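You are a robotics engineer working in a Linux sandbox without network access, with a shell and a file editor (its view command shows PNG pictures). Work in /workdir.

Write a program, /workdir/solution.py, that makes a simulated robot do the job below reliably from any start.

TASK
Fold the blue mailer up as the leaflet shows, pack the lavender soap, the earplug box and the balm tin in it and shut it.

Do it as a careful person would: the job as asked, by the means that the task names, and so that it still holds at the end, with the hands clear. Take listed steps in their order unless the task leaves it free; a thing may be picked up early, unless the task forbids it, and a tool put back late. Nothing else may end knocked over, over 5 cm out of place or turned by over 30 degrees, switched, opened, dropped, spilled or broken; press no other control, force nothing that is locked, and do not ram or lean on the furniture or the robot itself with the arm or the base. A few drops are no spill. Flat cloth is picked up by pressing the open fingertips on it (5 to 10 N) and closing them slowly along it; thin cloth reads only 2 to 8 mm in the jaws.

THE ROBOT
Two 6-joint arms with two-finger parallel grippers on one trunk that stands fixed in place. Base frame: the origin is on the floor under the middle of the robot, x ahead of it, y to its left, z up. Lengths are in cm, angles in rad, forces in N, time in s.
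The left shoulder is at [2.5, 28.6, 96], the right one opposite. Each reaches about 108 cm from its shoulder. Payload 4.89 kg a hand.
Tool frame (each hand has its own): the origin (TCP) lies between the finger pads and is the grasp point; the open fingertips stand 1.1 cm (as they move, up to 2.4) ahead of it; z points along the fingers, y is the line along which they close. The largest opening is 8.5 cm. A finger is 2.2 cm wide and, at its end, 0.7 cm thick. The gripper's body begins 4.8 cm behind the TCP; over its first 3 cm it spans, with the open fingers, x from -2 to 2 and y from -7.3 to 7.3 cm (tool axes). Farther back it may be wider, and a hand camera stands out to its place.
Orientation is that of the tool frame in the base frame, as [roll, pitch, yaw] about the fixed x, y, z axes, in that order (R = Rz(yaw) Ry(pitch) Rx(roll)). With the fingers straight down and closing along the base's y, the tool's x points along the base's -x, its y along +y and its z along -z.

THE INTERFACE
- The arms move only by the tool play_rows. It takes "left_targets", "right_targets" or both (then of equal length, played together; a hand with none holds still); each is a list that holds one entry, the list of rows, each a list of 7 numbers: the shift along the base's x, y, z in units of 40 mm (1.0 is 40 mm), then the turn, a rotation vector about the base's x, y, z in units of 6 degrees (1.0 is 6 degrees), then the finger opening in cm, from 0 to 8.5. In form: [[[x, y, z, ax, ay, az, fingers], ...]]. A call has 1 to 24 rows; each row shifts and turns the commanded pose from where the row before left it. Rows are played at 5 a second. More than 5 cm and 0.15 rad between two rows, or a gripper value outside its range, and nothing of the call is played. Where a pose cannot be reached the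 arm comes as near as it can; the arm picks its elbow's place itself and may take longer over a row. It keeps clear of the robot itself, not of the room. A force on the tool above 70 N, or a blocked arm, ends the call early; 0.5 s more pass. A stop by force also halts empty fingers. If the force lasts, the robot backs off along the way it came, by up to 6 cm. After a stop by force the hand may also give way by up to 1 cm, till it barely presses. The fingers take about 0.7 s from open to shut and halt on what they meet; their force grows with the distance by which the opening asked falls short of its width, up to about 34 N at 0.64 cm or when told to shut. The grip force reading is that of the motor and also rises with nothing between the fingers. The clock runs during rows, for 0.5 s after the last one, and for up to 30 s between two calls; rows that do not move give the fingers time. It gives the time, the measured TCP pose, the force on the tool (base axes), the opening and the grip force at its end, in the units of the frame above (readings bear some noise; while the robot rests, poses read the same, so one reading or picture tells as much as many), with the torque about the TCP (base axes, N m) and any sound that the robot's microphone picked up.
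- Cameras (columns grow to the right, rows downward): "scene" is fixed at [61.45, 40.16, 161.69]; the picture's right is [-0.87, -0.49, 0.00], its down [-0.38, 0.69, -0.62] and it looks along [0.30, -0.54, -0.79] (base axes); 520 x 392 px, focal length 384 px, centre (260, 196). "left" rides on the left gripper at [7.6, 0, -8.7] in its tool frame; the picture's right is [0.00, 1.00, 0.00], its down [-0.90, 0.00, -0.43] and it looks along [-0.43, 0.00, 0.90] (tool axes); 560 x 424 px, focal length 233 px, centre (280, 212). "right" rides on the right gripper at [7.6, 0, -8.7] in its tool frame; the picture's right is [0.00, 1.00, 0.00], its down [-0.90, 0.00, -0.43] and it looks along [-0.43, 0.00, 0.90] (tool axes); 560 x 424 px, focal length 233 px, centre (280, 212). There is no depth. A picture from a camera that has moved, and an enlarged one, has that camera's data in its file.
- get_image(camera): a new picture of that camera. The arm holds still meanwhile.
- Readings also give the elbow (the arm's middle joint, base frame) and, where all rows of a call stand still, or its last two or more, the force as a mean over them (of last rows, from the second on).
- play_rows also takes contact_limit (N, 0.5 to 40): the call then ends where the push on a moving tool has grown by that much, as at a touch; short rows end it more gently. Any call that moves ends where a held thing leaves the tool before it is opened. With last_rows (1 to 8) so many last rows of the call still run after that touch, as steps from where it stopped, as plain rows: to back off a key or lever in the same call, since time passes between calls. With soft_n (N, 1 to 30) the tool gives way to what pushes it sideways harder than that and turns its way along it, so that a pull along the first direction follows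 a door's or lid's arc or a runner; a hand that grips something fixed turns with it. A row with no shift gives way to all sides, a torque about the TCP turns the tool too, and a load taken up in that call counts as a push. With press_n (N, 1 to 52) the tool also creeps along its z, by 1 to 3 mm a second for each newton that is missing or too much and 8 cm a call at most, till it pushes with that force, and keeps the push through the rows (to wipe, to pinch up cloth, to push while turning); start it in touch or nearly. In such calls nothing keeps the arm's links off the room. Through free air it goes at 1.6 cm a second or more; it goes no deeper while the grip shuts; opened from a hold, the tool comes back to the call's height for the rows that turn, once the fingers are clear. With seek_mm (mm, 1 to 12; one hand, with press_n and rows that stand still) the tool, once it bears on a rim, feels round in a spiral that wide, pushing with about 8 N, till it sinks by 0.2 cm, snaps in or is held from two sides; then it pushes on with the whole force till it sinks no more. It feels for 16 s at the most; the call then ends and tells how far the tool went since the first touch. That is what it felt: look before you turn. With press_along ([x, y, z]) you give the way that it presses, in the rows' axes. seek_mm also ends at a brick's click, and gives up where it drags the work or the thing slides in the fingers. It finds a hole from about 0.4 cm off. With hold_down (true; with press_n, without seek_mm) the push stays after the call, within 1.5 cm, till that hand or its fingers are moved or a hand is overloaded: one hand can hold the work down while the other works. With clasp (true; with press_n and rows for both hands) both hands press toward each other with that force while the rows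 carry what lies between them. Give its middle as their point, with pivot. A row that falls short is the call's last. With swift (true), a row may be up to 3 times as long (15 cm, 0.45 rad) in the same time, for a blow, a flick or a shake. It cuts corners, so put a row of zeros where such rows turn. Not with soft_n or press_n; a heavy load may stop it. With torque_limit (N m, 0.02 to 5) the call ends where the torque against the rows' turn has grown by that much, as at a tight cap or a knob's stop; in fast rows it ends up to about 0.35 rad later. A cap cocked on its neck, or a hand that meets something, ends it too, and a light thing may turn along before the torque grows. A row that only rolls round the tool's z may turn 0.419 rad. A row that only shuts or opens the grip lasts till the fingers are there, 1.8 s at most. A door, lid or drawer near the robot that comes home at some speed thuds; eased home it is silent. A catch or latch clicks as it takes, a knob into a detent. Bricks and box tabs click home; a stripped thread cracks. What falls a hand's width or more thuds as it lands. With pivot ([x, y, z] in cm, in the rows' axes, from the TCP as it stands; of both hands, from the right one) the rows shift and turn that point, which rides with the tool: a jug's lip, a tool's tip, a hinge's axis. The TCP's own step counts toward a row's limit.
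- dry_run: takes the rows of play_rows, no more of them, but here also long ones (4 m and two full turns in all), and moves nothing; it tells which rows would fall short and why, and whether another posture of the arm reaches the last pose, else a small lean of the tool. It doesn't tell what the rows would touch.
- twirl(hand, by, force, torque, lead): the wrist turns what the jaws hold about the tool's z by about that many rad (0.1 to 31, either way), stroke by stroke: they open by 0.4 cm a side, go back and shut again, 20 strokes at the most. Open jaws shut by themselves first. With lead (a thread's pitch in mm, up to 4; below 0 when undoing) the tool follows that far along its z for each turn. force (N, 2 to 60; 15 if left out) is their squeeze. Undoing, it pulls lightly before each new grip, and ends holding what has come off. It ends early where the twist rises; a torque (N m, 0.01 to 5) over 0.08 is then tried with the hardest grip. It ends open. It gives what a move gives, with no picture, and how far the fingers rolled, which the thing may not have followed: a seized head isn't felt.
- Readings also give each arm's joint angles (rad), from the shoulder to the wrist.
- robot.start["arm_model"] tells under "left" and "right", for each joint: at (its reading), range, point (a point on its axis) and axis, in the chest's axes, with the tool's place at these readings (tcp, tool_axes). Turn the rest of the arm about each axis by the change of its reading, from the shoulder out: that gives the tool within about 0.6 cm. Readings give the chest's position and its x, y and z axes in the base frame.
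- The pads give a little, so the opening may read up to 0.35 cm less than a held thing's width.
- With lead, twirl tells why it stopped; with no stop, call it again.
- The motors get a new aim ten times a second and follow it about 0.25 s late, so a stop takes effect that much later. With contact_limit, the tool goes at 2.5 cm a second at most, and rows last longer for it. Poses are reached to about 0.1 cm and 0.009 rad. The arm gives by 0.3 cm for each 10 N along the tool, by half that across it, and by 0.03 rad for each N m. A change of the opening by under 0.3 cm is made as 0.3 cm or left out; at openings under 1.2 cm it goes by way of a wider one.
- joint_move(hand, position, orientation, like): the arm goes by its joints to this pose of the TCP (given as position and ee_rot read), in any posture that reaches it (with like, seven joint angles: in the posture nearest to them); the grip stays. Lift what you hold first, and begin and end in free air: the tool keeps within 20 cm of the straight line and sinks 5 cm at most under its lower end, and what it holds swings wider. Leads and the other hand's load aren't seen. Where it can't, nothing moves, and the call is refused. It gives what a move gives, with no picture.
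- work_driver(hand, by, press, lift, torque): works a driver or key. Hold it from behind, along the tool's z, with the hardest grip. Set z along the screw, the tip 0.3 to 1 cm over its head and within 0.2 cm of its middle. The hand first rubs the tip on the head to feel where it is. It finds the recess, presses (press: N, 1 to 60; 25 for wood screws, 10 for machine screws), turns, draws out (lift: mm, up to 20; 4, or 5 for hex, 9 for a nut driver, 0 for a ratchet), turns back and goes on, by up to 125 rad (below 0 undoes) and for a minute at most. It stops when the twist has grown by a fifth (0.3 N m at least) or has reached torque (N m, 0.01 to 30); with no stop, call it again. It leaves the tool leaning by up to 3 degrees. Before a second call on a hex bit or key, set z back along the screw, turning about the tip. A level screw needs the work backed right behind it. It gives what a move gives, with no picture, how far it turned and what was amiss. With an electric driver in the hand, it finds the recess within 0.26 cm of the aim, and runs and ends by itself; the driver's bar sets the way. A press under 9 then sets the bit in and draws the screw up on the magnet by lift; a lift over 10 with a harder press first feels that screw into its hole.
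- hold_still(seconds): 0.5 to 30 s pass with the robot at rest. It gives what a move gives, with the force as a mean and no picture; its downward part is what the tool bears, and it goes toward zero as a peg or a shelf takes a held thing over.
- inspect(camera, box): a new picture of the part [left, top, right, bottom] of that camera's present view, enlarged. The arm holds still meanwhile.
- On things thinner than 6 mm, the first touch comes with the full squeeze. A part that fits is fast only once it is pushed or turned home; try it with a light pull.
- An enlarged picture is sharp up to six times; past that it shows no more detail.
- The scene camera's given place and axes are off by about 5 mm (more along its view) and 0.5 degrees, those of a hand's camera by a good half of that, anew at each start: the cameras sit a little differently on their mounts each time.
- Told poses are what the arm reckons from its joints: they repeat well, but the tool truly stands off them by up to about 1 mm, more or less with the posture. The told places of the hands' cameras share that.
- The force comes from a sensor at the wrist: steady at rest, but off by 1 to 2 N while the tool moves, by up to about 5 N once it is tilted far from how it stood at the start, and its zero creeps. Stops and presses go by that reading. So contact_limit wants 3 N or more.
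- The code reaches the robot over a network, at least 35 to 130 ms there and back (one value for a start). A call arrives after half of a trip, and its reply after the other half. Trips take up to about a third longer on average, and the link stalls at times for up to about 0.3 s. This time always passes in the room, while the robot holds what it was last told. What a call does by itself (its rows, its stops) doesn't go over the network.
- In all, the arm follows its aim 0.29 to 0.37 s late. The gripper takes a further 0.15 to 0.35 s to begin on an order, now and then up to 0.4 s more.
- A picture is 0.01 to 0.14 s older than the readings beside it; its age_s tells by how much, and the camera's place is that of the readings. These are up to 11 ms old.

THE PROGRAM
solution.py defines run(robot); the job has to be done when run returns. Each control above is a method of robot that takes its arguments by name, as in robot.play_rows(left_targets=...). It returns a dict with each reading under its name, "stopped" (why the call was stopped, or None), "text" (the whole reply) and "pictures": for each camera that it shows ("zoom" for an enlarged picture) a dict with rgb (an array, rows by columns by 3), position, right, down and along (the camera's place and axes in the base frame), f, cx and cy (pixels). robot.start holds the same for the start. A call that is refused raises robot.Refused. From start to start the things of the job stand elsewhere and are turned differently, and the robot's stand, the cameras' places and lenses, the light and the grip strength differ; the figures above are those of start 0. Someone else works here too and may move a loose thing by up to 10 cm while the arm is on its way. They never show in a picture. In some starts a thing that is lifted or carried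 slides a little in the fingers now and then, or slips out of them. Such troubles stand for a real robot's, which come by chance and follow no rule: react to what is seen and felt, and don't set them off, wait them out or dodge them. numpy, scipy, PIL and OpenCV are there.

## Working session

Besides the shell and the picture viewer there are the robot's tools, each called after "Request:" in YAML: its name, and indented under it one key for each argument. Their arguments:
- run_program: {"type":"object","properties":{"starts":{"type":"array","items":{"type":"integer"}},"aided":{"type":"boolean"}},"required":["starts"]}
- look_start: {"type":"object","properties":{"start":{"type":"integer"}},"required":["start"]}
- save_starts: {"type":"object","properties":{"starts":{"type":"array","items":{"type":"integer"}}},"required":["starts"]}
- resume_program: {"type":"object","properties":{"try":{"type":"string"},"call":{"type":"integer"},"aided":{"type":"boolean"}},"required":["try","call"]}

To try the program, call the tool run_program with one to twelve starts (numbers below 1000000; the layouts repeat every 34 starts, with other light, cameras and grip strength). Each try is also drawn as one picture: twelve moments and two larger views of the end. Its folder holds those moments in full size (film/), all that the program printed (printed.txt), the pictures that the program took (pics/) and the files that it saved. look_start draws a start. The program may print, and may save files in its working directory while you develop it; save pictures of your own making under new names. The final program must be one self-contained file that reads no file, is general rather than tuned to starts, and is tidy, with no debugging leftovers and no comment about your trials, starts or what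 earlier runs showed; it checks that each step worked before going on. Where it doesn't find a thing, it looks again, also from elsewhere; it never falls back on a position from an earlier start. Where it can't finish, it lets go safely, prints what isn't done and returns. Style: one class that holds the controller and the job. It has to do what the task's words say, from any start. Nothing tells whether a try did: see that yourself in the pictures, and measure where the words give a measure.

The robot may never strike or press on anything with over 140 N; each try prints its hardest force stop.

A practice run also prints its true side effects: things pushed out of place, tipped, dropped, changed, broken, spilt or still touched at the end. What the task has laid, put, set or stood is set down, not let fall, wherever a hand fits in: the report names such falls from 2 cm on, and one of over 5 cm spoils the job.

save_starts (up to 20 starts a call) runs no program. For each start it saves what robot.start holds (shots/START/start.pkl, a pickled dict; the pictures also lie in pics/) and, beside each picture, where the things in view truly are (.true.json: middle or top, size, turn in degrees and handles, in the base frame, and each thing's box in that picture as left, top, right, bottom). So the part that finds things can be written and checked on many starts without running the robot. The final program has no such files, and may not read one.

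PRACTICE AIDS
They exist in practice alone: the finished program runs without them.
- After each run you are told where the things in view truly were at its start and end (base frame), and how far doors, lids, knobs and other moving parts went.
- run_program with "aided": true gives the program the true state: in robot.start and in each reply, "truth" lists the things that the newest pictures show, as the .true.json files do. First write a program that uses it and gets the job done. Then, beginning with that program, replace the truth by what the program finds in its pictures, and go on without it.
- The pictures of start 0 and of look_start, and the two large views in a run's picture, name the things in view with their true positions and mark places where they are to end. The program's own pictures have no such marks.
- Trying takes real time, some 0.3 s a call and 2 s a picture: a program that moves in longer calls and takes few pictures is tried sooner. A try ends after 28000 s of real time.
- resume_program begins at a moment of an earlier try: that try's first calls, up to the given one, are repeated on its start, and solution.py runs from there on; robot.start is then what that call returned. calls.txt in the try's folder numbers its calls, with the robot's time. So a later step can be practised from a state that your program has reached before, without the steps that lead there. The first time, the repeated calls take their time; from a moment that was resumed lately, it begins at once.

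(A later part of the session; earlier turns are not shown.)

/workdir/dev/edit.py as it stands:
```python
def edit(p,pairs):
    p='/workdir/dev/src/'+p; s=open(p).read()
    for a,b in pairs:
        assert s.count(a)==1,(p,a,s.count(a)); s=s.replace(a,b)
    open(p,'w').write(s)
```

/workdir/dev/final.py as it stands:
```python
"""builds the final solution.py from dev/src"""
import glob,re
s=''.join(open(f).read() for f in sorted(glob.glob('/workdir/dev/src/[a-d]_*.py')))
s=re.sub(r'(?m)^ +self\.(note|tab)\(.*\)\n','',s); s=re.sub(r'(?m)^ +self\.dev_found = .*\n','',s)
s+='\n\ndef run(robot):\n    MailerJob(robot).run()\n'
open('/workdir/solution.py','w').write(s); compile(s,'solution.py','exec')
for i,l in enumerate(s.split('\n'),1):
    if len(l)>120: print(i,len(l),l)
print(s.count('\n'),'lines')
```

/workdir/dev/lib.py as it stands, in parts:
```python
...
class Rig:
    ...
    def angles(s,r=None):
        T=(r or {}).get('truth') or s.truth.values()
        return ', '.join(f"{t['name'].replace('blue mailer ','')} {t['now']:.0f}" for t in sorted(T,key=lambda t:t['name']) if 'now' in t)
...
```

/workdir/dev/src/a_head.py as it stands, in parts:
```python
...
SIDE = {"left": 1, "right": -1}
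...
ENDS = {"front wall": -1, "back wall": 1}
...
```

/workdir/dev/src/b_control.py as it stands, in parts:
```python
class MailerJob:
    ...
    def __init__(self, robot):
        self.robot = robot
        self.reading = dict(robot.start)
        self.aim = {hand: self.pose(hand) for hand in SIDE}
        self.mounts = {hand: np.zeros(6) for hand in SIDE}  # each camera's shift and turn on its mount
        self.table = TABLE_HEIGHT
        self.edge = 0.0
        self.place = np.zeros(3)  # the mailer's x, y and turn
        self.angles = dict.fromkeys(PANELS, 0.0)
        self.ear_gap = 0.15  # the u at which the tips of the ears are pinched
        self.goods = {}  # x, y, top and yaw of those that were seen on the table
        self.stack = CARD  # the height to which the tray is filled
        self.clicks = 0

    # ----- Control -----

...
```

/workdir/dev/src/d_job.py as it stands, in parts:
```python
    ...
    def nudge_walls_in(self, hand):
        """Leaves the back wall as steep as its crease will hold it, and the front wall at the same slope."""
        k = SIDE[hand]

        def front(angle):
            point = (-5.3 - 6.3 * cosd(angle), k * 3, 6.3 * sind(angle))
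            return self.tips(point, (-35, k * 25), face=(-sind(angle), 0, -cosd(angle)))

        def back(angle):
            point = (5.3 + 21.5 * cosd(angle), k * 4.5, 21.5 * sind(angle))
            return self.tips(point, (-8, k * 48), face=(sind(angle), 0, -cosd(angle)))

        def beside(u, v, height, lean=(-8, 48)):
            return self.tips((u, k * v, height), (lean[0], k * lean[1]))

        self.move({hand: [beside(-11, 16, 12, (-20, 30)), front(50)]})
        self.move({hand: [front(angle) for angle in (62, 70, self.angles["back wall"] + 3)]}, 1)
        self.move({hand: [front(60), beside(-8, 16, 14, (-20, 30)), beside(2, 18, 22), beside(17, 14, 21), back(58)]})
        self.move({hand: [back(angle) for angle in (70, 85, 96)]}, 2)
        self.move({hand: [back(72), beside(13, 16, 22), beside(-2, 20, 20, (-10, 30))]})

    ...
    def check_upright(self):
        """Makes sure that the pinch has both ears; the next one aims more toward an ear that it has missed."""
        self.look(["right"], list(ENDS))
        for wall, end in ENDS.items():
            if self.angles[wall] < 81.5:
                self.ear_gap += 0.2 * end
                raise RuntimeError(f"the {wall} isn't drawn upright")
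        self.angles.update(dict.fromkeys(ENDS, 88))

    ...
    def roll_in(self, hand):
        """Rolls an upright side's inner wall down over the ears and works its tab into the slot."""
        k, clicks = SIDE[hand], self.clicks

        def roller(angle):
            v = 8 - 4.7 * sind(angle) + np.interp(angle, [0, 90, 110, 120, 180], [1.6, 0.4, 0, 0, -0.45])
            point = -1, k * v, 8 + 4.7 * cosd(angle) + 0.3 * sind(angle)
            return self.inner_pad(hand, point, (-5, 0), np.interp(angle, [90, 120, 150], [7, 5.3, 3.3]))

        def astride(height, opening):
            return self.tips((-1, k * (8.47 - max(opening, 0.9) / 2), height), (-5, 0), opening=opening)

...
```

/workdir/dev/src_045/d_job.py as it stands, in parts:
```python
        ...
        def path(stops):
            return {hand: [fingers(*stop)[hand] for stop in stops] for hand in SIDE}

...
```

```bash
cd /workdir; python3 - <<'E'
import sys; sys.path.insert(0,'/workdir/dev')
from edit import edit
edit('b_control.py',[('''        self.clicks = 0
''','''        self.clicks = 0
        self.clicks_before = {}  # how many had been heard when each side was first rolled in
''')])
edit('d_job.py',[
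('''        k, clicks = SIDE[hand], self.clicks
''','''        k, clicks = SIDE[hand], self.clicks_before.setdefault(hand, self.clicks)
'''),
('''(62, 70, self.angles["back wall"] + 3)]''','''(62, 70, 78)]'''),
('''"""Leaves the back wall as steep as its crease will hold it, and the front wall at the same slope."""''','''"""Leaves the front and the back wall as steep as their creases will hold them."""'''),
('''        for wall, end in ENDS.items():
            if self.angles[wall] < 81.5:
                self.ear_gap += 0.2 * end
''','''        for wall, least in (("front wall", 84.5), ("back wall", 81.5)):
            if self.angles[wall] < least:
                self.ear_gap += 0.2 * ENDS[wall]
'''),
])
E
dev/p.sh | grep -v share | cut -c1-165 | head -32
```

```text
#9 t=396 look FW=82 BW=86 L=3 LFE=91 LBE=91 ROW=89 RWT=80 RIW=100 | FW=81 BW=87 LFE=89 LBE=89 RFE=90 RBE=90 ROW=90 RWT=76 RIW=103 | d 0.1 -0.1 0 | L 0 0 0 w0.00 R 1 
== lock_right_side  #9
#11 t=406 round ears | FW=81 BW=87 LFE=89 LBE=89 RFE=90 RBE=90 ROW=90 RWT=76 RIW=103 | d 0.1 -0.1 0 | L 0 0 0 w4.00 R 1 -2 -1 w0.00
#14 t=412 drawn down | FW=90 BW=91 LFE=91 LBE=91 RFE=90 RBE=90 ROW=90 RWT=76 RIW=103 | d 0.1 -0.1 0 | L -4 1 26 w0.32 R 0 -2 -1 w0.00
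#16 t=414 look FW=98 BW=90 L=3 LFE=91 LBE=91 ROW=89 RWT=80 RIW=100 | FW=91 BW=91 LFE=91 LBE=91 RFE=90 RBE=90 ROW=90 RWT=76 RIW=103 | d 0.1 -0.0 0 | L -4 1 24 w0.32 R
#19 t=424 stood up | FW=91 BW=91 LFE=91 LBE=91 RFE=90 RBE=90 ROW=90 RWT=76 RIW=103 | d 0.1 -0.0 0 | L -3 0 24 w0.32 R -0 0 0 w7.04
#20 t=425 eased | FW=91 BW=91 LFE=90 LBE=90 RFE=90 RBE=90 ROW=90 RWT=76 RIW=103 | d -0.0 -0.0 0 | L 0 -0 1 w0.29 R -0 0 -0 w7.04
#21 t=431 rolled | FW=91 BW=91 LFE=90 LBE=90 RFE=90 RBE=90 ROW=90 RWT=76 RIW=103 | d -0.0 -0.0 0 | L -0 0 0 w0.29 R -0 0 1 w3.26
#23 pinched OW 89.8 WT 76.2 IW 104.0 tab v7.75 z0.25 FW 90.8 BW 90.9 | 0 0 0 w0.93 g28 | other -0 -0 0 w0.29 g33 | d -0.01 -0.02 0.1
   #24 None heard: click
#24 seated OW 89.9 WT 80.8 IW 98.6 tab v7.63 z0.20 FW 90.7 BW 90.9 | -3 -0 9 w1.44 g0 | other 0 0 0 w0.29 g33 | d -0.01 -0.02 0.1
#25 squeezed OW 89.7 WT 81.4 IW 98.9 tab v7.75 z0.19 FW 90.7 BW 90.9 | -1 0 9 w0.96 g27 | other 0 -0 1 w0.29 g33 | d -0.01 -0.02 0.1
== lock_left_side  #25
#30 t=451 look FW=88 BW=88 L=3 LFE=91 LBE=91 | FW=91 BW=91 LFE=90 LBE=90 RFE=90 RBE=90 ROW=90 RWT=81 RIW=99 | d -0.0 -0.1 -0 | L 0 0 -0 w0.00 R 0 1 9 w0.93
#32 t=460 side up | FW=91 BW=91 LFE=90 LBE=90 LOW=88 RFE=90 RBE=90 ROW=90 RWT=82 RIW=99 | d -0.0 -0.1 -0 | L 0 3 -0 w0.00 R 0 -0 9 w0.93
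#35 t=467 look FW=88 BW=88 L=3 LFE=91 LBE=91 LOW=40 | FW=91 BW=91 LFE=90 LBE=90 LOW=88 RFE=90 RBE=90 ROW=90 RWT=82 RIW=99 | d 0.0 -0.2 -0 | L 0 0 -0 w0.00 R -1 0 10 
#38 t=476 stood up | FW=91 BW=91 LFE=90 LBE=90 LOW=81 LWT=4 LIW=3 RFE=90 RBE=90 ROW=90 RWT=82 RIW=99 | d 0.0 -0.2 -0 | L 0 0 0 w7.04 R -0 0 10 w0.93
#39 t=482 rolled | FW=91 BW=91 LFE=90 LBE=90 LOW=90 LWT=99 LIW=53 RFE=90 RBE=90 ROW=90 RWT=82 RIW=99 | d 0.0 -0.2 -0 | L 0 -1 2 w3.36 R -0 -0 9 w0.93
#41 pinched OW 90.0 WT 70.0 IW 110.1 tab v7.75 z0.31 FW 90.6 BW 90.8 | -1 -3 9 w0.93 g28 | other 0 1 9 w0.93 g27 | d 0.02 -0.13 -0.1
   #42 None heard: click
#42 seated OW 90.0 WT 88.0 IW 91.5 tab v7.63 z0.12 FW 90.6 BW 90.8 | -2 -0 12 w1.41 g0 | other -1 0 8 w0.93 g27 | d 0.02 -0.13 -0.1
#43 squeezed OW 89.7 WT 89.1 IW 91.3 tab v7.75 z0.11 FW 90.6 BW 90.8 | -3 -2 12 w0.96 g27 | other 0 1 9 w0.93 g27 | d 0.02 -0.13 -0.1
== pack ('lavender soap',) #43
#55 t=516 held |  | d 0.1 0.0 0 | L -3 0 17 w3.04 R -4 0 14 w3.04
#56 t=517 held |  | d 0.1 0.0 0 | L -3 0 17 w3.04 R -4 0 18 w3.04
#60 t=522 look FW=88 BW=88 L=3 |  | d 0.0 -0.1 -0 | L 0 0 -0 w0.00 R 0 -2 -1 w0.00
#63 t=528 lavender soap seen [ 85.28  29.27 -26.26] |  | d 0.0 -0.1 -0 | L 0 0 0 w7.23 R 1 -2 -0 w0.00
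#65 t=530 lavender soap seen [ 85.36  29.21 -26.29] |  | d 0.0 -0.1 -0 | L 0 0 0 w7.23 R 1 -2 -0 w0.00
   #67 stopped in row 9 (left hand): touch; the commanded pose now lies on the row's line, as far along as the tool got 
#67 t=533 ground 1.10 |  | d 0.0 -0.1 -0 | L 1 0 2 w7.23 R 0 -2 -0 w0.00
#69 t=536 gripped |  | d 0.0 -0.1 -0 | L -0 1 -0 w4.80 R 1 -2 0 w0.00
#73 t=542 look FW=88 BW=88 L=3 |  | d -0.0 0.0 0 | L 0 0 -1 w4.80 R 0 -2 -0 w0.00
```

```bash
cd /workdir; python3 dev/final.py; cp -r dev/src dev/src_052; cp solution.py dev/final_052.py
```

```text
1362 lines
```

Request:
run_program:
  starts: [232,234,235,236,351,369,373,347,355,350,363,361]

```text
start 232: the program ran to its end; ended at 705 s after 341 calls; force stops 0; side effects: none; picture: runs/052_start232/film.png
truly, at the start (base frame, cm): blue mailer middle [75.6, -5.3, 74.1], turned -118.0 degrees; lavender soap middle [74.4, 30.2, 75.8], turned -108.0 degrees; blue mailer inside top [76.0, -5.5, 74.3], turned -118.0 degrees; earplug box middle [82.7, 27.5, 75.7], turned -108.0 degrees; balm tin middle [80.6, -36.1, 75.7], turned -40.0 degrees; blue mailer right inner wall middle [66.1, -23.4, 74.1], turned to 0.0 degrees (shut 90.0, open 0.0); blue mailer right wall top middle [68.0, -19.8, 74.1], turned to 0.0 degrees (shut 90.0, open 0.0); small cork mat middle [80.6, -36.1, 74.4], turned 50.0 degrees; blue mailer right outer wall middle [70.0, -16.1, 74.1], turned to -0.0 degrees (shut 90.0, open 0.0); blue mailer right back ear middle [78.7, -18.5, 74.1], turned to -0.0 degrees (shut 90.0, open 0.0); blue mailer right lid wing middle [86.7, -22.4, 74.1], turned to 0.0 degrees (shut 90.0, open 0.0); blue mailer right front ear middle [63.0, -10.3, 74.1], turned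 to -0.0 degrees (shut 90.0, open 0.0); blue mailer back wall middle [83.6, -9.5, 74.1], turned to -0.0 degrees (shut 90.0, open 0.0); blue mailer left front ear middle [72.6, 7.9, 74.1], turned to -0.0 degrees (shut 90.0, open 0.0); long cork mat middle [78.4, 28.9, 74.4], turned -18.0 degrees; blue mailer lid middle [91.5, -13.6, 74.1], turned to -0.0 degrees (shut 90.0, open 0.0)
truly, at the end (base frame, cm): blue mailer right wall top middle [64.7, -12.2, 81.8], turned to 92.8 degrees (shut 90.0, open 0.0); blue mailer left wall top middle [64.9, 3.8, 81.9], turned to 90.0 degrees (shut 90.0, open 0.0); blue mailer right outer wall middle [64.7, -12.5, 78.0], turned to 89.7 degrees (shut 90.0, open 0.0); blue mailer left outer wall middle [64.9, 4.2, 78.0], turned to 89.7 degrees (shut 90.0, open 0.0); blue mailer right lid wing middle [65.0, -11.3, 78.9], turned to 91.3 degrees (shut 90.0, open 0.0); blue mailer left lid wing middle [65.1, 2.9, 78.9], turned to 91.3 degrees (shut 90.0, open 0.0); blue mailer right inner wall middle [64.7, -11.8, 78.1], turned to 86.6 degrees (shut 90.0, open 0.0); blue mailer left inner wall middle [64.9, 3.5, 78.1], turned to 89.4 degrees (shut 90.0, open 0.0); long cork mat middle [78.4, 28.9, 74.4], turned -18.0 degrees; small cork mat middle [80.6, -36.1, 74.4], turned 50.0 degrees; blue mailer lid middle [64.8, -4.2, 81.7], turned to 90.6 degrees (shut 90.0, open 0.0); blue mailer front wall middle [59.6, -4.1, 78.0], turned to 89.4 degrees (shut 90.0, open 0.0); blue mailer back wall middle [69.9, -4.3, 78.0], turned to 90.9 degrees (shut 90.0, open 0.0)
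truly, parts that move: blue mailer right inner wall turns from 90 (shut) to 0 (open) degrees: 0 at the start, 0 to 99.4 on the way, 86.6 at the end; blue mailer right wall top turns from 90 (shut) to 0 (open) degrees: 0 at the start, 0 to 99 on the way, 92.8 at the end; blue mailer right outer wall turns from 90 (shut) to 0 (open) degrees: -0 at the start, -0 to 90.3 on the way, 89.7 at the end; blue mailer right back ear turns from 90 (shut) to 0 (open) degrees: -0 at the start, -2.3 to 165.5 on the way, 89.5 at the end; blue mailer right lid wing turns from 90 (shut) to 0 (open) degrees: 0 at the start, 0 to 160.8 on the way, 91.3 at the end; blue mailer right front ear turns from 90 (shut) to 0 (open) degrees: -0 at the start, -0.5 to 172 on the way, 89.5 at the end; blue mailer back wall turns from 90 (shut) to 0 (open) degrees: -0 at the start, -0.9 to 135.7 on the way, 90.9 at the end; blue mailer left front ear turns from 90 (shut) to 0 (open) degrees: -0 at the start, -0.5 to 166.6 on the way, 89.5 at the end
Couldn't pack the lavender soap: the lavender soap has slipped out.
The mailer is folded, packed and shut.

start 234: the program ran to its end; ended at 641 s after 294 calls; force stops 0; side effects: none; picture: runs/052_start234/film.png
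truly, at the start (base frame, cm): blue mailer middle [75.1, -6.1, 74.1], turned -112.0 degrees; lavender soap middle [76.5, 26.5, 75.8], turned -4.0 degrees; blue mailer inside top [75.5, -6.3, 74.3], turned -112.0 degrees; earplug box middle [77.2, 35.3, 75.7], turned -4.0 degrees; balm tin middle [71.3, -38.9, 75.7], turned -36.0 degrees; blue mailer right front ear middle [63.1, -12.4, 74.1], turned to -0.0 degrees (shut 90.0, open 0.0); long cork mat middle [76.8, 30.7, 74.4], turned 86.0 degrees; blue mailer right wall top middle [69.0, -21.3, 74.1], turned to 0.0 degrees (shut 90.0, open 0.0); blue mailer right inner wall middle [67.5, -25.1, 74.1], turned to 0.0 degrees (shut 90.0, open 0.0); blue mailer right outer wall middle [70.6, -17.4, 74.1], turned to -0.0 degrees (shut 90.0, open 0.0); blue mailer front wall middle [66.8, -2.8, 74.1], turned to 0.0 degrees (shut 90.0, open 0.0); blue mailer left front ear middle [70.8, 6.7, 74.1], turned to -0.0 degrees (shut 90.0, open 0.0); blue mailer right back ear middle [79.5, -19.0, 74.1], turned to -0.0 degrees (shut 90.0, open 0.0); blue mailer left inner wall middle [82.8, 12.8, 74.2], turned to -0.0 degrees (shut 90.0, open 0.0); small cork mat middle [71.3, -38.9, 74.4], turned 54.0 degrees; blue mailer left wall top middle [81.3, 9.1, 74.2], turned to 0.0 degrees (shut 90.0, open 0.0)
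truly, at the end (base frame, cm): blue mailer left wall top middle [64.6, 4.0, 81.9], turned to 90.1 degrees (shut 90.0, open 0.0); blue mailer right wall top middle [64.7, -12.0, 81.8], turned to 90.9 degrees (shut 90.0, open 0.0); small cork mat middle [71.3, -38.8, 74.4], turned 54.0 degrees; blue mailer left outer wall middle [64.6, 4.4, 78.0], turned to 89.7 degrees (shut 90.0, open 0.0); blue mailer right outer wall middle [64.7, -12.4, 78.0], turned to 89.7 degrees (shut 90.0, open 0.0); blue mailer left lid wing middle [64.8, 3.1, 78.9], turned to 91.8 degrees (shut 90.0, open 0.0); blue mailer right lid wing middle [64.9, -11.2, 79.0], turned to 89.9 degrees (shut 90.0, open 0.0); long cork mat middle [76.8, 30.7, 74.4], turned 86.0 degrees; blue mailer left inner wall middle [64.6, 3.6, 78.1], turned to 89.4 degrees (shut 90.0, open 0.0); blue mailer right inner wall middle [64.7, -11.6, 78.1], turned to 88.5 degrees (shut 90.0, open 0.0); blue mailer lid middle [64.7, -4.0, 81.8], turned to 89.9 degrees (shut 90.0, open 0.0); blue mailer front wall middle [59.5, -4.0, 78.0], turned to 89.4 degrees (shut 90.0, open 0.0); blue mailer back wall middle [69.7, -4.0, 78.0], turned to 90.9 degrees (shut 90.0, open 0.0)
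truly, parts that move: blue mailer right front ear turns from 90 (shut) to 0 (open) degrees: -0 at the start, -0.9 to 172 on the way, 89.5 at the end; blue mailer right wall top turns from 90 (shut) to 0 (open) degrees: 0 at the start, 0 to 98 on the way, 90.9 at the end; blue mailer right inner wall turns from 90 (shut) to 0 (open) degrees: 0 at the start, 0 to 110.3 on the way, 88.5 at the end; blue mailer right outer wall turns from 90 (shut) to 0 (open) degrees: -0 at the start, -0 to 90.3 on the way, 89.7 at the end; blue mailer front wall turns from 90 (shut) to 0 (open) degrees: 0 at the start, -7.1 to 134.8 on the way, 89.4 at the end; blue mailer left front ear turns from 90 (shut) to 0 (open) degrees: -0 at the start, -0.9 to 167.6 on the way, 89.5 at the end; blue mailer right back ear turns from 90 (shut) to 0 (open) degrees: -0 at the start, -1.5 to 170.1 on the way, 89.5 at the end; blue mailer left inner wall turns from 90 (shut) to 0 (open) degrees: -0 at the start, -0 to 109.7 on the way, 89.4 at the end
The mailer is folded, packed and shut.

start 235: the program ran to its end; ended at 634 s after 297 calls; force stops 0; side effects: none; picture: runs/052_start235/film.png
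truly, at the start (base frame, cm): blue mailer middle [74.3, 1.3, 74.1], turned -72.0 degrees; lavender soap middle [78.3, 27.4, 75.8], turned -85.0 degrees; blue mailer inside top [74.7, 1.4, 74.3], turned -72.0 degrees; earplug box middle [87.1, 28.2, 75.7], turned -85.0 degrees; balm tin middle [75.3, -41.5, 75.7], turned 153.0 degrees; blue mailer left inner wall middle [68.1, 20.8, 74.2], turned to -0.0 degrees (shut 90.0, open 0.0); blue mailer left wall top middle [69.4, 16.9, 74.2], turned to 0.0 degrees (shut 90.0, open 0.0); blue mailer left front ear middle [62.8, 8.4, 74.1], turned to -0.0 degrees (shut 90.0, open 0.0); blue mailer right front ear middle [69.0, -11.2, 74.1], turned to -0.0 degrees (shut 90.0, open 0.0); blue mailer left outer wall middle [70.6, 12.9, 74.2], turned to 0.0 degrees (shut 90.0, open 0.0); blue mailer front wall middle [65.8, -1.4, 74.1], turned to 0.0 degrees (shut 90.0, open 0.0); long cork mat middle [82.5, 27.8, 74.4], turned 5.0 degrees; blue mailer left back ear middle [79.7, 13.8, 74.1], turned to 0.0 degrees (shut 90.0, open 0.0); blue mailer right outer wall middle [78.0, -10.3, 74.1], turned to -0.0 degrees (shut 90.0, open 0.0); blue mailer right wall top middle [79.3, -14.3, 74.1], turned to 0.0 degrees (shut 90.0, open 0.0); blue mailer right inner wall middle [80.5, -18.2, 74.1], turned to 0.0 degrees (shut 90.0, open 0.0)
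truly, at the end (base frame, cm): blue mailer left wall top middle [64.8, 3.3, 81.8], turned to 92.7 degrees (shut 90.0, open 0.0); blue mailer right wall top middle [64.5, -12.7, 81.9], turned to 89.9 degrees (shut 90.0, open 0.0); blue mailer left outer wall middle [64.9, 3.7, 78.0], turned to 89.7 degrees (shut 90.0, open 0.0); blue mailer left lid wing middle [65.0, 2.5, 79.0], turned to 91.3 degrees (shut 90.0, open 0.0); blue mailer right outer wall middle [64.5, -13.0, 78.0], turned to 89.7 degrees (shut 90.0, open 0.0); blue mailer right lid wing middle [64.7, -11.9, 79.0], turned to 90.5 degrees (shut 90.0, open 0.0); small cork mat middle [75.3, -41.5, 74.4], turned -117.0 degrees; blue mailer left inner wall middle [64.8, 3.0, 78.1], turned to 86.8 degrees (shut 90.0, open 0.0); blue mailer right inner wall middle [64.6, -12.3, 78.1], turned to 89.5 degrees (shut 90.0, open 0.0); long cork mat middle [82.5, 27.8, 74.4], turned 5.0 degrees; blue mailer lid middle [64.7, -4.7, 81.8], turned to 89.1 degrees (shut 90.0, open 0.0); blue mailer front wall middle [59.5, -4.6, 78.0], turned to 89.3 degrees (shut 90.0, open 0.0); blue mailer back wall middle [69.8, -4.8, 78.0], turned to 91.0 degrees (shut 90.0, open 0.0)
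truly, parts that move: blue mailer left inner wall turns from 90 (shut) to 0 (open) degrees: -0 at the start, -0 to 106.6 on the way, 86.8 at the end; blue mailer left wall top turns from 90 (shut) to 0 (open) degrees: 0 at the start, 0 to 99.4 on the way, 92.7 at the end; blue mailer left front ear turns from 90 (shut) to 0 (open) degrees: -0 at the start, -0 to 171.3 on the way, 90 at the end; blue mailer right front ear turns from 90 (shut) to 0 (open) degrees: -0 at the start, -0 to 172 on the way, 89.5 at the end; blue mailer left outer wall turns from 90 (shut) to 0 (open) degrees: 0 at the start, -0.4 to 90.2 on the way, 89.7 at the end; blue mailer front wall turns from 90 (shut) to 0 (open) degrees: 0 at the start, -6.6 to 133.6 on the way, 89.3 at the end; blue mailer left back ear turns from 90 (shut) to 0 (open) degrees: 0 at the start, -2.2 to 164.1 on the way, 89.7 at the end; blue mailer right outer wall turns from 90 (shut) to 0 (open) degrees: -0 at the start, -0 to 90.4 on the way, 89.7 at the end
The mailer is folded, packed and shut.

start 236: the program ran to its end; ended at 688 s after 313 calls; force stops 0; side effects: none; picture: runs/052_start236/film.png
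truly, at the start (base frame, cm): blue mailer middle [71.5, -18.6, 74.1], turned -94.0 degrees; lavender soap middle [86.4, 17.9, 75.8], turned 117.0 degrees; blue mailer inside top [71.9, -18.6, 74.3], turned -94.0 degrees; earplug box middle [78.6, 13.9, 75.7], turned 117.0 degrees; balm tin middle [92.3, -49.4, 75.7], turned -24.0 degrees; blue mailer right wall top middle [70.4, -35.0, 74.1], turned to 0.0 degrees (shut 90.0, open 0.0); blue mailer right inner wall middle [70.2, -39.0, 74.1], turned to 0.0 degrees (shut 90.0, open 0.0); blue mailer right outer wall middle [70.7, -30.8, 74.1], turned to -0.0 degrees (shut 90.0, open 0.0); blue mailer right front ear middle [62.0, -28.3, 74.1], turned to -0.0 degrees (shut 90.0, open 0.0); blue mailer right back ear middle [79.7, -29.5, 74.1], turned to -0.0 degrees (shut 90.0, open 0.0); blue mailer front wall middle [62.6, -18.0, 74.1], turned to -0.0 degrees (shut 90.0, open 0.0); blue mailer back wall middle [80.5, -19.2, 74.1], turned to -0.0 degrees (shut 90.0, open 0.0); blue mailer right lid wing middle [88.5, -29.8, 74.1], turned to 0.0 degrees (shut 90.0, open 0.0); blue mailer left inner wall middle [72.9, 1.8, 74.2], turned to -0.0 degrees (shut 90.0, open 0.0); blue mailer left front ear middle [63.4, -7.8, 74.1], turned to -0.0 degrees (shut 90.0, open 0.0); blue mailer lid middle [89.3, -19.8, 74.1], turned to -0.0 degrees (shut 90.0, open 0.0)
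truly, at the end (base frame, cm): blue mailer left wall top middle [69.9, -3.6, 81.8], turned to 92.2 degrees (shut 90.0, open 0.0); blue mailer right wall top middle [69.8, -19.7, 81.8], turned to 91.6 degrees (shut 90.0, open 0.0); long cork mat middle [82.7, 16.0, 74.4], turned -153.0 degrees; blue mailer left outer wall middle [69.9, -3.3, 78.0], turned to 89.7 degrees (shut 90.0, open 0.0); blue mailer right outer wall middle [69.8, -20.0, 78.0], turned to 89.7 degrees (shut 90.0, open 0.0); blue mailer left lid wing middle [70.0, -4.5, 79.0], turned to 91.8 degrees (shut 90.0, open 0.0); blue mailer right lid wing middle [70.0, -18.8, 79.0], turned to 91.4 degrees (shut 90.0, open 0.0); blue mailer right inner wall middle [69.8, -19.3, 78.1], turned to 87.9 degrees (shut 90.0, open 0.0); blue mailer lid middle [69.9, -11.7, 81.8], turned to 89.1 degrees (shut 90.0, open 0.0); blue mailer front wall middle [64.6, -11.6, 78.0], turned to 89.3 degrees (shut 90.0, open 0.0); blue mailer back wall middle [74.9, -11.7, 78.0], turned to 91.0 degrees (shut 90.0, open 0.0); small cork mat middle [92.3, -49.4, 74.4], turned 66.0 degrees
truly, parts that move: blue mailer right wall top turns from 90 (shut) to 0 (open) degrees: 0 at the start, 0 to 99 on the way, 91.6 at the end; blue mailer right inner wall turns from 90 (shut) to 0 (open) degrees: 0 at the start, 0 to 110.4 on the way, 87.9 at the end; blue mailer right outer wall turns from 90 (shut) to 0 (open) degrees: -0 at the start, -0 to 90.4 on the way, 89.7 at the end; blue mailer right front ear turns from 90 (shut) to 0 (open) degrees: -0 at the start, -0.9 to 172 on the way, 89.5 at the end; blue mailer right back ear turns from 90 (shut) to 0 (open) degrees: -0 at the start, -1.9 to 168.3 on the way, 89.5 at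 the end; blue mailer front wall turns from 90 (shut) to 0 (open) degrees: -0 at the start, -6.5 to 134.8 on the way, 89.3 at the end; blue mailer back wall turns from 90 (shut) to 0 (open) degrees: -0 at the start, -0.9 to 135.5 on the way, 91 at the end; blue mailer right lid wing turns from 90 (shut) to 0 (open) degrees: 0 at the start, 0 to 160.5 on the way, 91.4 at the end
Couldn't pack the earplug box: the earplug box has slipped out.
The mailer is folded, packed and shut.

start 351: the program ran to its end; ended at 650 s after 298 calls; force stops 0; side effects: none; picture: runs/052_start351/film.png
truly, at the start (base frame, cm): blue mailer middle [72.5, -37.4, 74.1], turned -41.0 degrees; lavender soap middle [74.5, -5.7, 75.8], turned -17.0 degrees; blue mailer inside top [72.8, -37.1, 74.3], turned -41.0 degrees; earplug box middle [77.1, 2.7, 75.7], turned -17.0 degrees; balm tin middle [73.9, -70.7, 75.7], turned -139.0 degrees; long cork mat middle [75.8, -1.7, 74.4], turned 73.0 degrees; blue mailer left lid wing middle [76.7, -17.5, 74.1], turned to 0.0 degrees (shut 90.0, open 0.0); blue mailer left back ear middle [70.6, -24.0, 74.1], turned to 0.0 degrees (shut 90.0, open 0.0); blue mailer left inner wall middle [57.1, -24.0, 74.2], turned to -0.0 degrees (shut 90.0, open 0.0); blue mailer left front ear middle [59.0, -37.3, 74.1], turned to -0.0 degrees (shut 90.0, open 0.0); blue mailer left wall top middle [60.2, -26.6, 74.2], turned to 0.0 degrees (shut 90.0, open 0.0); blue mailer front wall middle [66.6, -44.2, 74.1], turned to 0.0 degrees (shut 90.0, open 0.0); blue mailer left outer wall middle [63.4, -29.4, 74.2], turned to 0.0 degrees (shut 90.0, open 0.0); blue mailer tuck flap middle [89.9, -17.7, 74.1], turned to -0.0 degrees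 (shut 90.0, open 0.0); blue mailer lid middle [84.3, -24.0, 74.1], turned to -0.0 degrees (shut 90.0, open 0.0); blue mailer back wall middle [78.5, -30.7, 74.1], turned to -0.0 degrees (shut 90.0, open 0.0)
truly, at the end (base frame, cm): blue mailer right wall top middle [65.0, -37.5, 81.8], turned to 93.5 degrees (shut 90.0, open 0.0); blue mailer left wall top middle [64.5, -21.5, 81.8], turned to 91.1 degrees (shut 90.0, open 0.0); long cork mat middle [75.8, -1.7, 74.4], turned 73.0 degrees; blue mailer right outer wall middle [65.0, -37.8, 78.0], turned to 89.7 degrees (shut 90.0, open 0.0); blue mailer right lid wing middle [65.2, -36.7, 78.9], turned to 89.5 degrees (shut 90.0, open 0.0); blue mailer left outer wall middle [64.4, -21.1, 78.0], turned to 89.7 degrees (shut 90.0, open 0.0); blue mailer left lid wing middle [64.7, -22.3, 78.9], turned to 90.8 degrees (shut 90.0, open 0.0); blue mailer right inner wall middle [65.0, -37.1, 78.1], turned to 86.0 degrees (shut 90.0, open 0.0); blue mailer left inner wall middle [64.5, -21.8, 78.1], turned to 88.3 degrees (shut 90.0, open 0.0); small cork mat middle [73.9, -70.7, 74.4], turned -49.0 degrees; blue mailer lid middle [64.7, -29.5, 81.8], turned to 89.9 degrees (shut 90.0, open 0.0); blue mailer tuck flap middle [59.8, -29.6, 78.2], turned to 89.8 degrees (shut 90.0, open 0.0); blue mailer front wall middle [59.5, -29.6, 78.0], turned to 89.3 degrees (shut 90.0, open 0.0); blue mailer back wall middle [69.8, -29.3, 78.0], turned to 91.0 degrees (shut 90.0, open 0.0)
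truly, parts that move: blue mailer left lid wing turns from 90 (shut) to 0 (open) degrees: 0 at the start, 0 to 159.7 on the way, 90.8 at the end; blue mailer left back ear turns from 90 (shut) to 0 (open) degrees: 0 at the start, -3.1 to 164.6 on the way, 90 at the end; blue mailer left inner wall turns from 90 (shut) to 0 (open) degrees: -0 at the start, -0 to 109.9 on the way, 88.3 at the end; blue mailer left front ear turns from 90 (shut) to 0 (open) degrees: -0 at the start, -0.4 to 164.7 on the way, 90 at the end; blue mailer left wall top turns from 90 (shut) to 0 (open) degrees: 0 at the start, 0 to 98.9 on the way, 91.1 at the end; blue mailer front wall turns from 90 (shut) to 0 (open) degrees: 0 at the start, -6.2 to 134.4 on the way, 89.3 at the end; blue mailer left outer wall turns from 90 (shut) to 0 (open) degrees: 0 at the start, 0 to 90.3 on the way, 89.7 at the end; blue mailer tuck flap turns from 90 (shut) to 0 (open) degrees: -0 at the start, -0 to 130.8 on the way, 89.8 at the end
The mailer is folded, packed and shut.

start 369: the program ran to its end; ended at 684 s after 298 calls; force stops 0; side effects: none; picture: runs/052_start369/film.png
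truly, at the start (base frame, cm): blue mailer middle [70.0, -35.2, 74.1], turned -111.0 degrees; lavender soap middle [85.8, -8.3, 75.8], turned -30.0 degrees; blue mailer inside top [70.4, -35.3, 74.3], turned -111.0 degrees; earplug box middle [90.3, -0.7, 75.7], turned -30.0 degrees; balm tin middle [72.2, -70.6, 75.7], turned 76.0 degrees; blue mailer right inner wall middle [62.7, -54.2, 74.1], turned to 0.0 degrees (shut 90.0, open 0.0); blue mailer right wall top middle [64.1, -50.4, 74.1], turned to 0.0 degrees (shut 90.0, open 0.0); blue mailer right front ear middle [58.1, -41.5, 74.1], turned to -0.0 degrees (shut 90.0, open 0.0); blue mailer right outer wall middle [65.6, -46.5, 74.1], turned to -0.0 degrees (shut 90.0, open 0.0); blue mailer right back ear middle [74.6, -47.9, 74.1], turned to -0.0 degrees (shut 90.0, open 0.0); blue mailer front wall middle [61.7, -31.9, 74.1], turned to 0.0 degrees (shut 90.0, open 0.0); small cork mat middle [72.2, -70.6, 74.4], turned 166.0 degrees; blue mailer back wall middle [78.5, -38.4, 74.1], turned to -0.0 degrees (shut 90.0, open 0.0); blue mailer right lid wing middle [82.9, -50.9, 74.1], turned to 0.0 degrees (shut 90.0, open 0.0); blue mailer left front ear middle [65.5, -22.4, 74.1], turned to -0.0 degrees (shut 90.0, open 0.0)
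truly, at the end (base frame, cm): blue mailer right wall top middle [64.7, -37.3, 81.8], turned to 92.7 degrees (shut 90.0, open 0.0); blue mailer left wall top middle [64.8, -21.3, 81.8], turned to 91.4 degrees (shut 90.0, open 0.0); blue mailer right outer wall middle [64.7, -37.7, 78.0], turned to 89.7 degrees (shut 90.0, open 0.0); blue mailer left outer wall middle [64.8, -21.0, 78.0], turned to 89.7 degrees (shut 90.0, open 0.0); blue mailer right lid wing middle [64.9, -36.5, 79.0], turned to 90.7 degrees (shut 90.0, open 0.0); blue mailer left lid wing middle [65.0, -22.1, 79.0], turned to 90.7 degrees (shut 90.0, open 0.0); blue mailer right inner wall middle [64.7, -37.0, 78.1], turned to 86.8 degrees (shut 90.0, open 0.0); blue mailer left inner wall middle [64.8, -21.7, 78.1], turned to 88.1 degrees (shut 90.0, open 0.0); small cork mat middle [72.2, -70.7, 74.4], turned 166.0 degrees; blue mailer lid middle [64.8, -29.3, 81.8], turned to 89.5 degrees (shut 90.0, open 0.0); blue mailer front wall middle [59.6, -29.3, 78.0], turned to 89.6 degrees (shut 90.0, open 0.0); long cork mat middle [88.0, -4.7, 74.4], turned 60.0 degrees; blue mailer back wall middle [69.8, -29.4, 78.0], turned to 90.7 degrees (shut 90.0, open 0.0)
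truly, parts that move: blue mailer right inner wall turns from 90 (shut) to 0 (open) degrees: 0 at the start, 0 to 107.9 on the way, 86.8 at the end; blue mailer right wall top turns from 90 (shut) to 0 (open) degrees: 0 at the start, 0 to 99.1 on the way, 92.7 at the end; blue mailer right front ear turns from 90 (shut) to 0 (open) degrees: -0 at the start, -0 to 172 on the way, 89.5 at the end; blue mailer right outer wall turns from 90 (shut) to 0 (open) degrees: -0 at the start, -0 to 90.4 on the way, 89.7 at the end; blue mailer right back ear turns from 90 (shut) to 0 (open) degrees: -0 at the start, -2.4 to 169.4 on the way, 89.5 at the end; blue mailer front wall turns from 90 (shut) to 0 (open) degrees: 0 at the start, -6.3 to 134.1 on the way, 89.6 at the end; blue mailer back wall turns from 90 (shut) to 0 (open) degrees: -0 at the start, -0.8 to 135.8 on the way, 90.7 at the end; blue mailer right lid wing turns from 90 (shut) to 0 (open) degrees: 0 at the start, 0 to 159 on the way, 90.7 at the end
The mailer is folded, packed and shut.

start 373: the program ran to its end; ended at 671 s after 324 calls; force stops 0; side effects: none; picture: runs/052_start373/film.png
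truly, at the start (base frame, cm): blue mailer middle [74.3, -21.5, 74.1], turned -76.0 degrees; lavender soap middle [94.7, 8.9, 75.8], turned 71.0 degrees; blue mailer inside top [74.7, -21.4, 74.3], turned -76.0 degrees; earplug box middle [86.3, 11.7, 75.7], turned 71.0 degrees; balm tin middle [88.9, -54.2, 75.7], turned -133.0 degrees; blue mailer left inner wall middle [69.5, -1.6, 74.2], turned to -0.0 degrees (shut 90.0, open 0.0); blue mailer right front ear middle [68.1, -33.5, 74.1], turned to -0.0 degrees (shut 90.0, open 0.0); blue mailer left wall top middle [70.5, -5.6, 74.2], turned to 0.0 degrees (shut 90.0, open 0.0); blue mailer right inner wall middle [79.1, -41.4, 74.1], turned to 0.0 degrees (shut 90.0, open 0.0); blue mailer right wall top middle [78.2, -37.4, 74.1], turned to 0.0 degrees (shut 90.0, open 0.0); blue mailer right outer wall middle [77.2, -33.3, 74.1], turned to -0.0 degrees (shut 90.0, open 0.0); blue mailer left front ear middle [63.3, -13.6, 74.1], turned to -0.0 degrees (shut 90.0, open 0.0); blue mailer front wall middle [65.6, -23.6, 74.1], turned to 0.0 degrees (shut 90.0, open 0.0); blue mailer left outer wall middle [71.5, -9.6, 74.2], turned to 0.0 degrees (shut 90.0, open 0.0); blue mailer left back ear middle [80.5, -9.4, 74.1], turned to 0.0 degrees (shut 90.0, open 0.0); blue mailer right back ear middle [85.3, -29.4, 74.1], turned to -0.0 degrees (shut 90.0, open 0.0)
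truly, at the end (base frame, cm): blue mailer left wall top middle [70.1, -8.2, 81.8], turned to 91.4 degrees (shut 90.0, open 0.0); blue mailer right wall top middle [69.7, -24.3, 81.8], turned to 91.8 degrees (shut 90.0, open 0.0); blue mailer left outer wall middle [70.1, -7.9, 78.0], turned to 89.7 degrees (shut 90.0, open 0.0); blue mailer right outer wall middle [69.7, -24.6, 78.0], turned to 89.7 degrees (shut 90.0, open 0.0); blue mailer left lid wing middle [70.3, -9.1, 78.9], turned to 91.0 degrees (shut 90.0, open 0.0); blue mailer right lid wing middle [70.0, -23.3, 78.9], turned to 92.2 degrees (shut 90.0, open 0.0); blue mailer left inner wall middle [70.1, -8.6, 78.1], turned to 88.0 degrees (shut 90.0, open 0.0); blue mailer right inner wall middle [69.7, -23.9, 78.1], turned to 87.7 degrees (shut 90.0, open 0.0); blue mailer lid middle [70.0, -16.2, 81.7], turned to 90.6 degrees (shut 90.0, open 0.0); long cork mat middle [90.7, 10.3, 74.4], turned 161.0 degrees; small cork mat middle [88.9, -54.2, 74.4], turned -43.0 degrees; blue mailer front wall middle [64.7, -16.1, 78.0], turned to 89.3 degrees (shut 90.0, open 0.0); blue mailer back wall middle [75.0, -16.4, 78.0], turned to 91.0 degrees (shut 90.0, open 0.0)
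truly, parts that move: blue mailer left inner wall turns from 90 (shut) to 0 (open) degrees: -0 at the start, -0 to 99.9 on the way, 88 at the end; blue mailer right front ear turns from 90 (shut) to 0 (open) degrees: -0 at the start, -3.4 to 172 on the way, 89.5 at the end; blue mailer left wall top turns from 90 (shut) to 0 (open) degrees: 0 at the start, 0 to 99.3 on the way, 91.4 at the end; blue mailer right inner wall turns from 90 (shut) to 0 (open) degrees: 0 at the start, 0 to 109.7 on the way, 87.7 at the end; blue mailer right wall top turns from 90 (shut) to 0 (open) degrees: 0 at the start, 0 to 98.8 on the way, 91.8 at the end; blue mailer right outer wall turns from 90 (shut) to 0 (open) degrees: -0 at the start, -0 to 90.4 on the way, 89.7 at the end; blue mailer left front ear turns from 90 (shut) to 0 (open) degrees: -0 at the start, -3.4 to 164.3 on the way, 89.5 at the end; blue mailer front wall turns from 90 (shut) to 0 (open) degrees: 0 at the start, -6.4 to 136.4 on the way, 89.3 at the end
Couldn't pack the earplug box: the earplug box has slipped out.
The mailer is folded, packed and shut.

start 347: the program ran to its end; ended at 641 s after 299 calls; force stops 0; side effects: none; picture: runs/052_start347/film.png
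truly, at the start (base frame, cm): blue mailer middle [72.3, -20.1, 74.1], turned -65.0 degrees; lavender soap middle [91.8, 12.3, 75.8], turned -166.0 degrees; blue mailer inside top [72.7, -19.9, 74.3], turned -65.0 degrees; earplug box middle [93.9, 3.8, 75.7], turned -166.0 degrees; balm tin middle [87.1, -51.3, 75.7], turned 51.0 degrees; blue mailer left inner wall middle [63.8, -1.5, 74.2], turned to -0.0 degrees (shut 90.0, open 0.0); blue mailer right front ear middle [68.6, -33.1, 74.1], turned to -0.0 degrees (shut 90.0, open 0.0); blue mailer front wall middle [64.2, -23.8, 74.1], turned to 0.0 degrees (shut 90.0, open 0.0); blue mailer left wall top middle [65.5, -5.2, 74.2], turned to 0.0 degrees (shut 90.0, open 0.0); blue mailer left outer wall middle [67.2, -9.0, 74.2], turned to 0.0 degrees (shut 90.0, open 0.0); blue mailer left front ear middle [60.0, -14.4, 74.1], turned to -0.0 degrees (shut 90.0, open 0.0); blue mailer right outer wall middle [77.4, -31.2, 74.1], turned to -0.0 degrees (shut 90.0, open 0.0); blue mailer right wall top middle [79.2, -35.0, 74.1], turned to 0.0 degrees (shut 90.0, open 0.0); blue mailer left back ear middle [76.1, -7.0, 74.1], turned to 0.0 degrees (shut 90.0, open 0.0); blue mailer right inner wall middle [80.9, -38.7, 74.1], turned to 0.0 degrees (shut 90.0, open 0.0)
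truly, at the end (base frame, cm): blue mailer left wall top middle [70.0, -12.2, 81.9], turned to 89.7 degrees (shut 90.0, open 0.0); blue mailer right wall top middle [69.9, -28.2, 81.8], turned to 92.7 degrees (shut 90.0, open 0.0); blue mailer left outer wall middle [70.0, -11.9, 78.0], turned to 89.7 degrees (shut 90.0, open 0.0); blue mailer right outer wall middle [69.9, -28.6, 78.0], turned to 89.7 degrees (shut 90.0, open 0.0); blue mailer right lid wing middle [70.1, -27.4, 79.0], turned to 89.7 degrees (shut 90.0, open 0.0); blue mailer left lid wing middle [70.2, -13.1, 79.0], turned to 90.8 degrees (shut 90.0, open 0.0); blue mailer left inner wall middle [70.0, -12.6, 78.1], turned to 89.8 degrees (shut 90.0, open 0.0); blue mailer right inner wall middle [69.9, -27.9, 78.1], turned to 86.8 degrees (shut 90.0, open 0.0); small cork mat middle [87.1, -51.3, 74.4], turned 141.0 degrees; blue mailer lid middle [70.0, -20.2, 81.8], turned to 89.2 degrees (shut 90.0, open 0.0); long cork mat middle [92.8, 8.2, 74.4], turned -76.0 degrees; blue mailer front wall middle [64.8, -20.2, 78.0], turned to 89.5 degrees (shut 90.0, open 0.0); blue mailer back wall middle [75.0, -20.3, 78.0], turned to 90.8 degrees (shut 90.0, open 0.0)
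truly, parts that move: blue mailer left inner wall turns from 90 (shut) to 0 (open) degrees: -0 at the start, -0 to 110 on the way, 89.8 at the end; blue mailer right front ear turns from 90 (shut) to 0 (open) degrees: -0 at the start, -0 to 172 on the way, 89.5 at the end; blue mailer front wall turns from 90 (shut) to 0 (open) degrees: 0 at the start, -6.7 to 133.9 on the way, 89.5 at the end; blue mailer left wall top turns from 90 (shut) to 0 (open) degrees: 0 at the start, 0 to 99.4 on the way, 89.7 at the end; blue mailer left outer wall turns from 90 (shut) to 0 (open) degrees: 0 at the start, -2 to 90.3 on the way, 89.7 at the end; blue mailer left front ear turns from 90 (shut) to 0 (open) degrees: -0 at the start, -0 to 168.7 on the way, 90 at the end; blue mailer right outer wall turns from 90 (shut) to 0 (open) degrees: -0 at the start, -0 to 90.3 on the way, 89.7 at the end; blue mailer right wall top turns from 90 (shut) to 0 (open) degrees: 0 at the start, 0 to 98.8 on the way, 92.7 at the end
The mailer is folded, packed and shut.

start 355: the program ran to its end; ended at 651 s after 306 calls; force stops 0; side effects: none; picture: runs/052_start355/film.png
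truly, at the start (base frame, cm): blue mailer middle [76.1, -18.8, 74.1], turned -130.0 degrees; lavender soap middle [79.5, 12.4, 75.8], turned -24.0 degrees; blue mailer inside top [76.4, -19.1, 74.3], turned -130.0 degrees; earplug box middle [83.1, 20.4, 75.7], turned -24.0 degrees; balm tin middle [80.8, -51.5, 75.7], turned -34.0 degrees; blue mailer right inner wall middle [62.9, -34.5, 74.1], turned to -0.0 degrees (shut 90.0, open 0.0); blue mailer right wall top middle [65.6, -31.4, 74.1], turned to -0.0 degrees (shut 90.0, open 0.0); blue mailer right outer wall middle [68.3, -28.2, 74.1], turned to -0.0 degrees (shut 90.0, open 0.0); blue mailer right back ear middle [76.3, -32.4, 74.1], turned to -0.0 degrees (shut 90.0, open 0.0); blue mailer right lid wing middle [83.2, -37.9, 74.1], turned to 0.0 degrees (shut 90.0, open 0.0); blue mailer right front ear middle [62.7, -21.0, 74.1], turned to -0.0 degrees (shut 90.0, open 0.0); small cork mat middle [80.8, -51.5, 74.4], turned 56.0 degrees; blue mailer back wall middle [83.0, -24.7, 74.1], turned to -0.0 degrees (shut 90.0, open 0.0); blue mailer lid middle [89.8, -30.3, 74.1], turned to -0.0 degrees (shut 90.0, open 0.0); blue mailer front wall middle [69.3, -13.1, 74.1], turned to 0.0 degrees (shut 90.0, open 0.0); blue mailer left front ear middle [76.0, -5.3, 74.1], turned to -0.0 degrees (shut 90.0, open 0.0)
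truly, at the end (base frame, cm): blue mailer left wall top middle [69.9, -5.4, 81.9], turned to 90.3 degrees (shut 90.0, open 0.0); blue mailer right wall top middle [69.8, -21.4, 81.8], turned to 90.9 degrees (shut 90.0, open 0.0); long cork mat middle [81.2, 16.2, 74.4], turned 66.0 degrees; blue mailer left outer wall middle [69.9, -5.0, 78.0], turned to 89.7 degrees (shut 90.0, open 0.0); blue mailer right outer wall middle [69.8, -21.7, 78.0], turned to 89.7 degrees (shut 90.0, open 0.0); blue mailer left lid wing middle [70.1, -6.3, 78.9], turned to 91.4 degrees (shut 90.0, open 0.0); blue mailer right lid wing middle [70.0, -20.5, 79.0], turned to 91.5 degrees (shut 90.0, open 0.0); blue mailer left inner wall middle [69.9, -5.8, 78.1], turned to 89.2 degrees (shut 90.0, open 0.0); blue mailer right inner wall middle [69.8, -21.0, 78.1], turned to 88.5 degrees (shut 90.0, open 0.0); small cork mat middle [80.8, -51.5, 74.4], turned 56.0 degrees; blue mailer lid middle [69.9, -13.4, 81.8], turned to 89.9 degrees (shut 90.0, open 0.0); blue mailer front wall middle [64.6, -13.4, 78.0], turned to 89.4 degrees (shut 90.0, open 0.0); blue mailer back wall middle [74.9, -13.4, 78.0], turned to 90.9 degrees (shut 90.0, open 0.0)
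truly, parts that move: blue mailer right inner wall turns from 90 (shut) to 0 (open) degrees: -0 at the start, -0 to 109.4 on the way, 88.5 at the end; blue mailer right wall top turns from 90 (shut) to 0 (open) degrees: -0 at the start, -0 to 99 on the way, 90.9 at the end; blue mailer right outer wall turns from 90 (shut) to 0 (open) degrees: -0 at the start, -0 to 90.4 on the way, 89.7 at the end; blue mailer right back ear turns from 90 (shut) to 0 (open) degrees: -0 at the start, -2.9 to 169.4 on the way, 89.5 at the end; blue mailer right lid wing turns from 90 (shut) to 0 (open) degrees: 0 at the start, 0 to 160.8 on the way, 91.5 at the end; blue mailer right front ear turns from 90 (shut) to 0 (open) degrees: -0 at the start, -0.3 to 172 on the way, 89.5 at the end; blue mailer back wall turns from 90 (shut) to 0 (open) degrees: -0 at the start, -0.9 to 136.1 on the way, 90.9 at the end; blue mailer lid turns from 90 (shut) to 0 (open) degrees: -0 at the start, -11.5 to 89.9 on the way, 89.9 at the end
The mailer is folded, packed and shut.

start 350: the program ran to its end; ended at 663 s after 302 calls; force stops 0; side effects: none; picture: runs/052_start350/film.png
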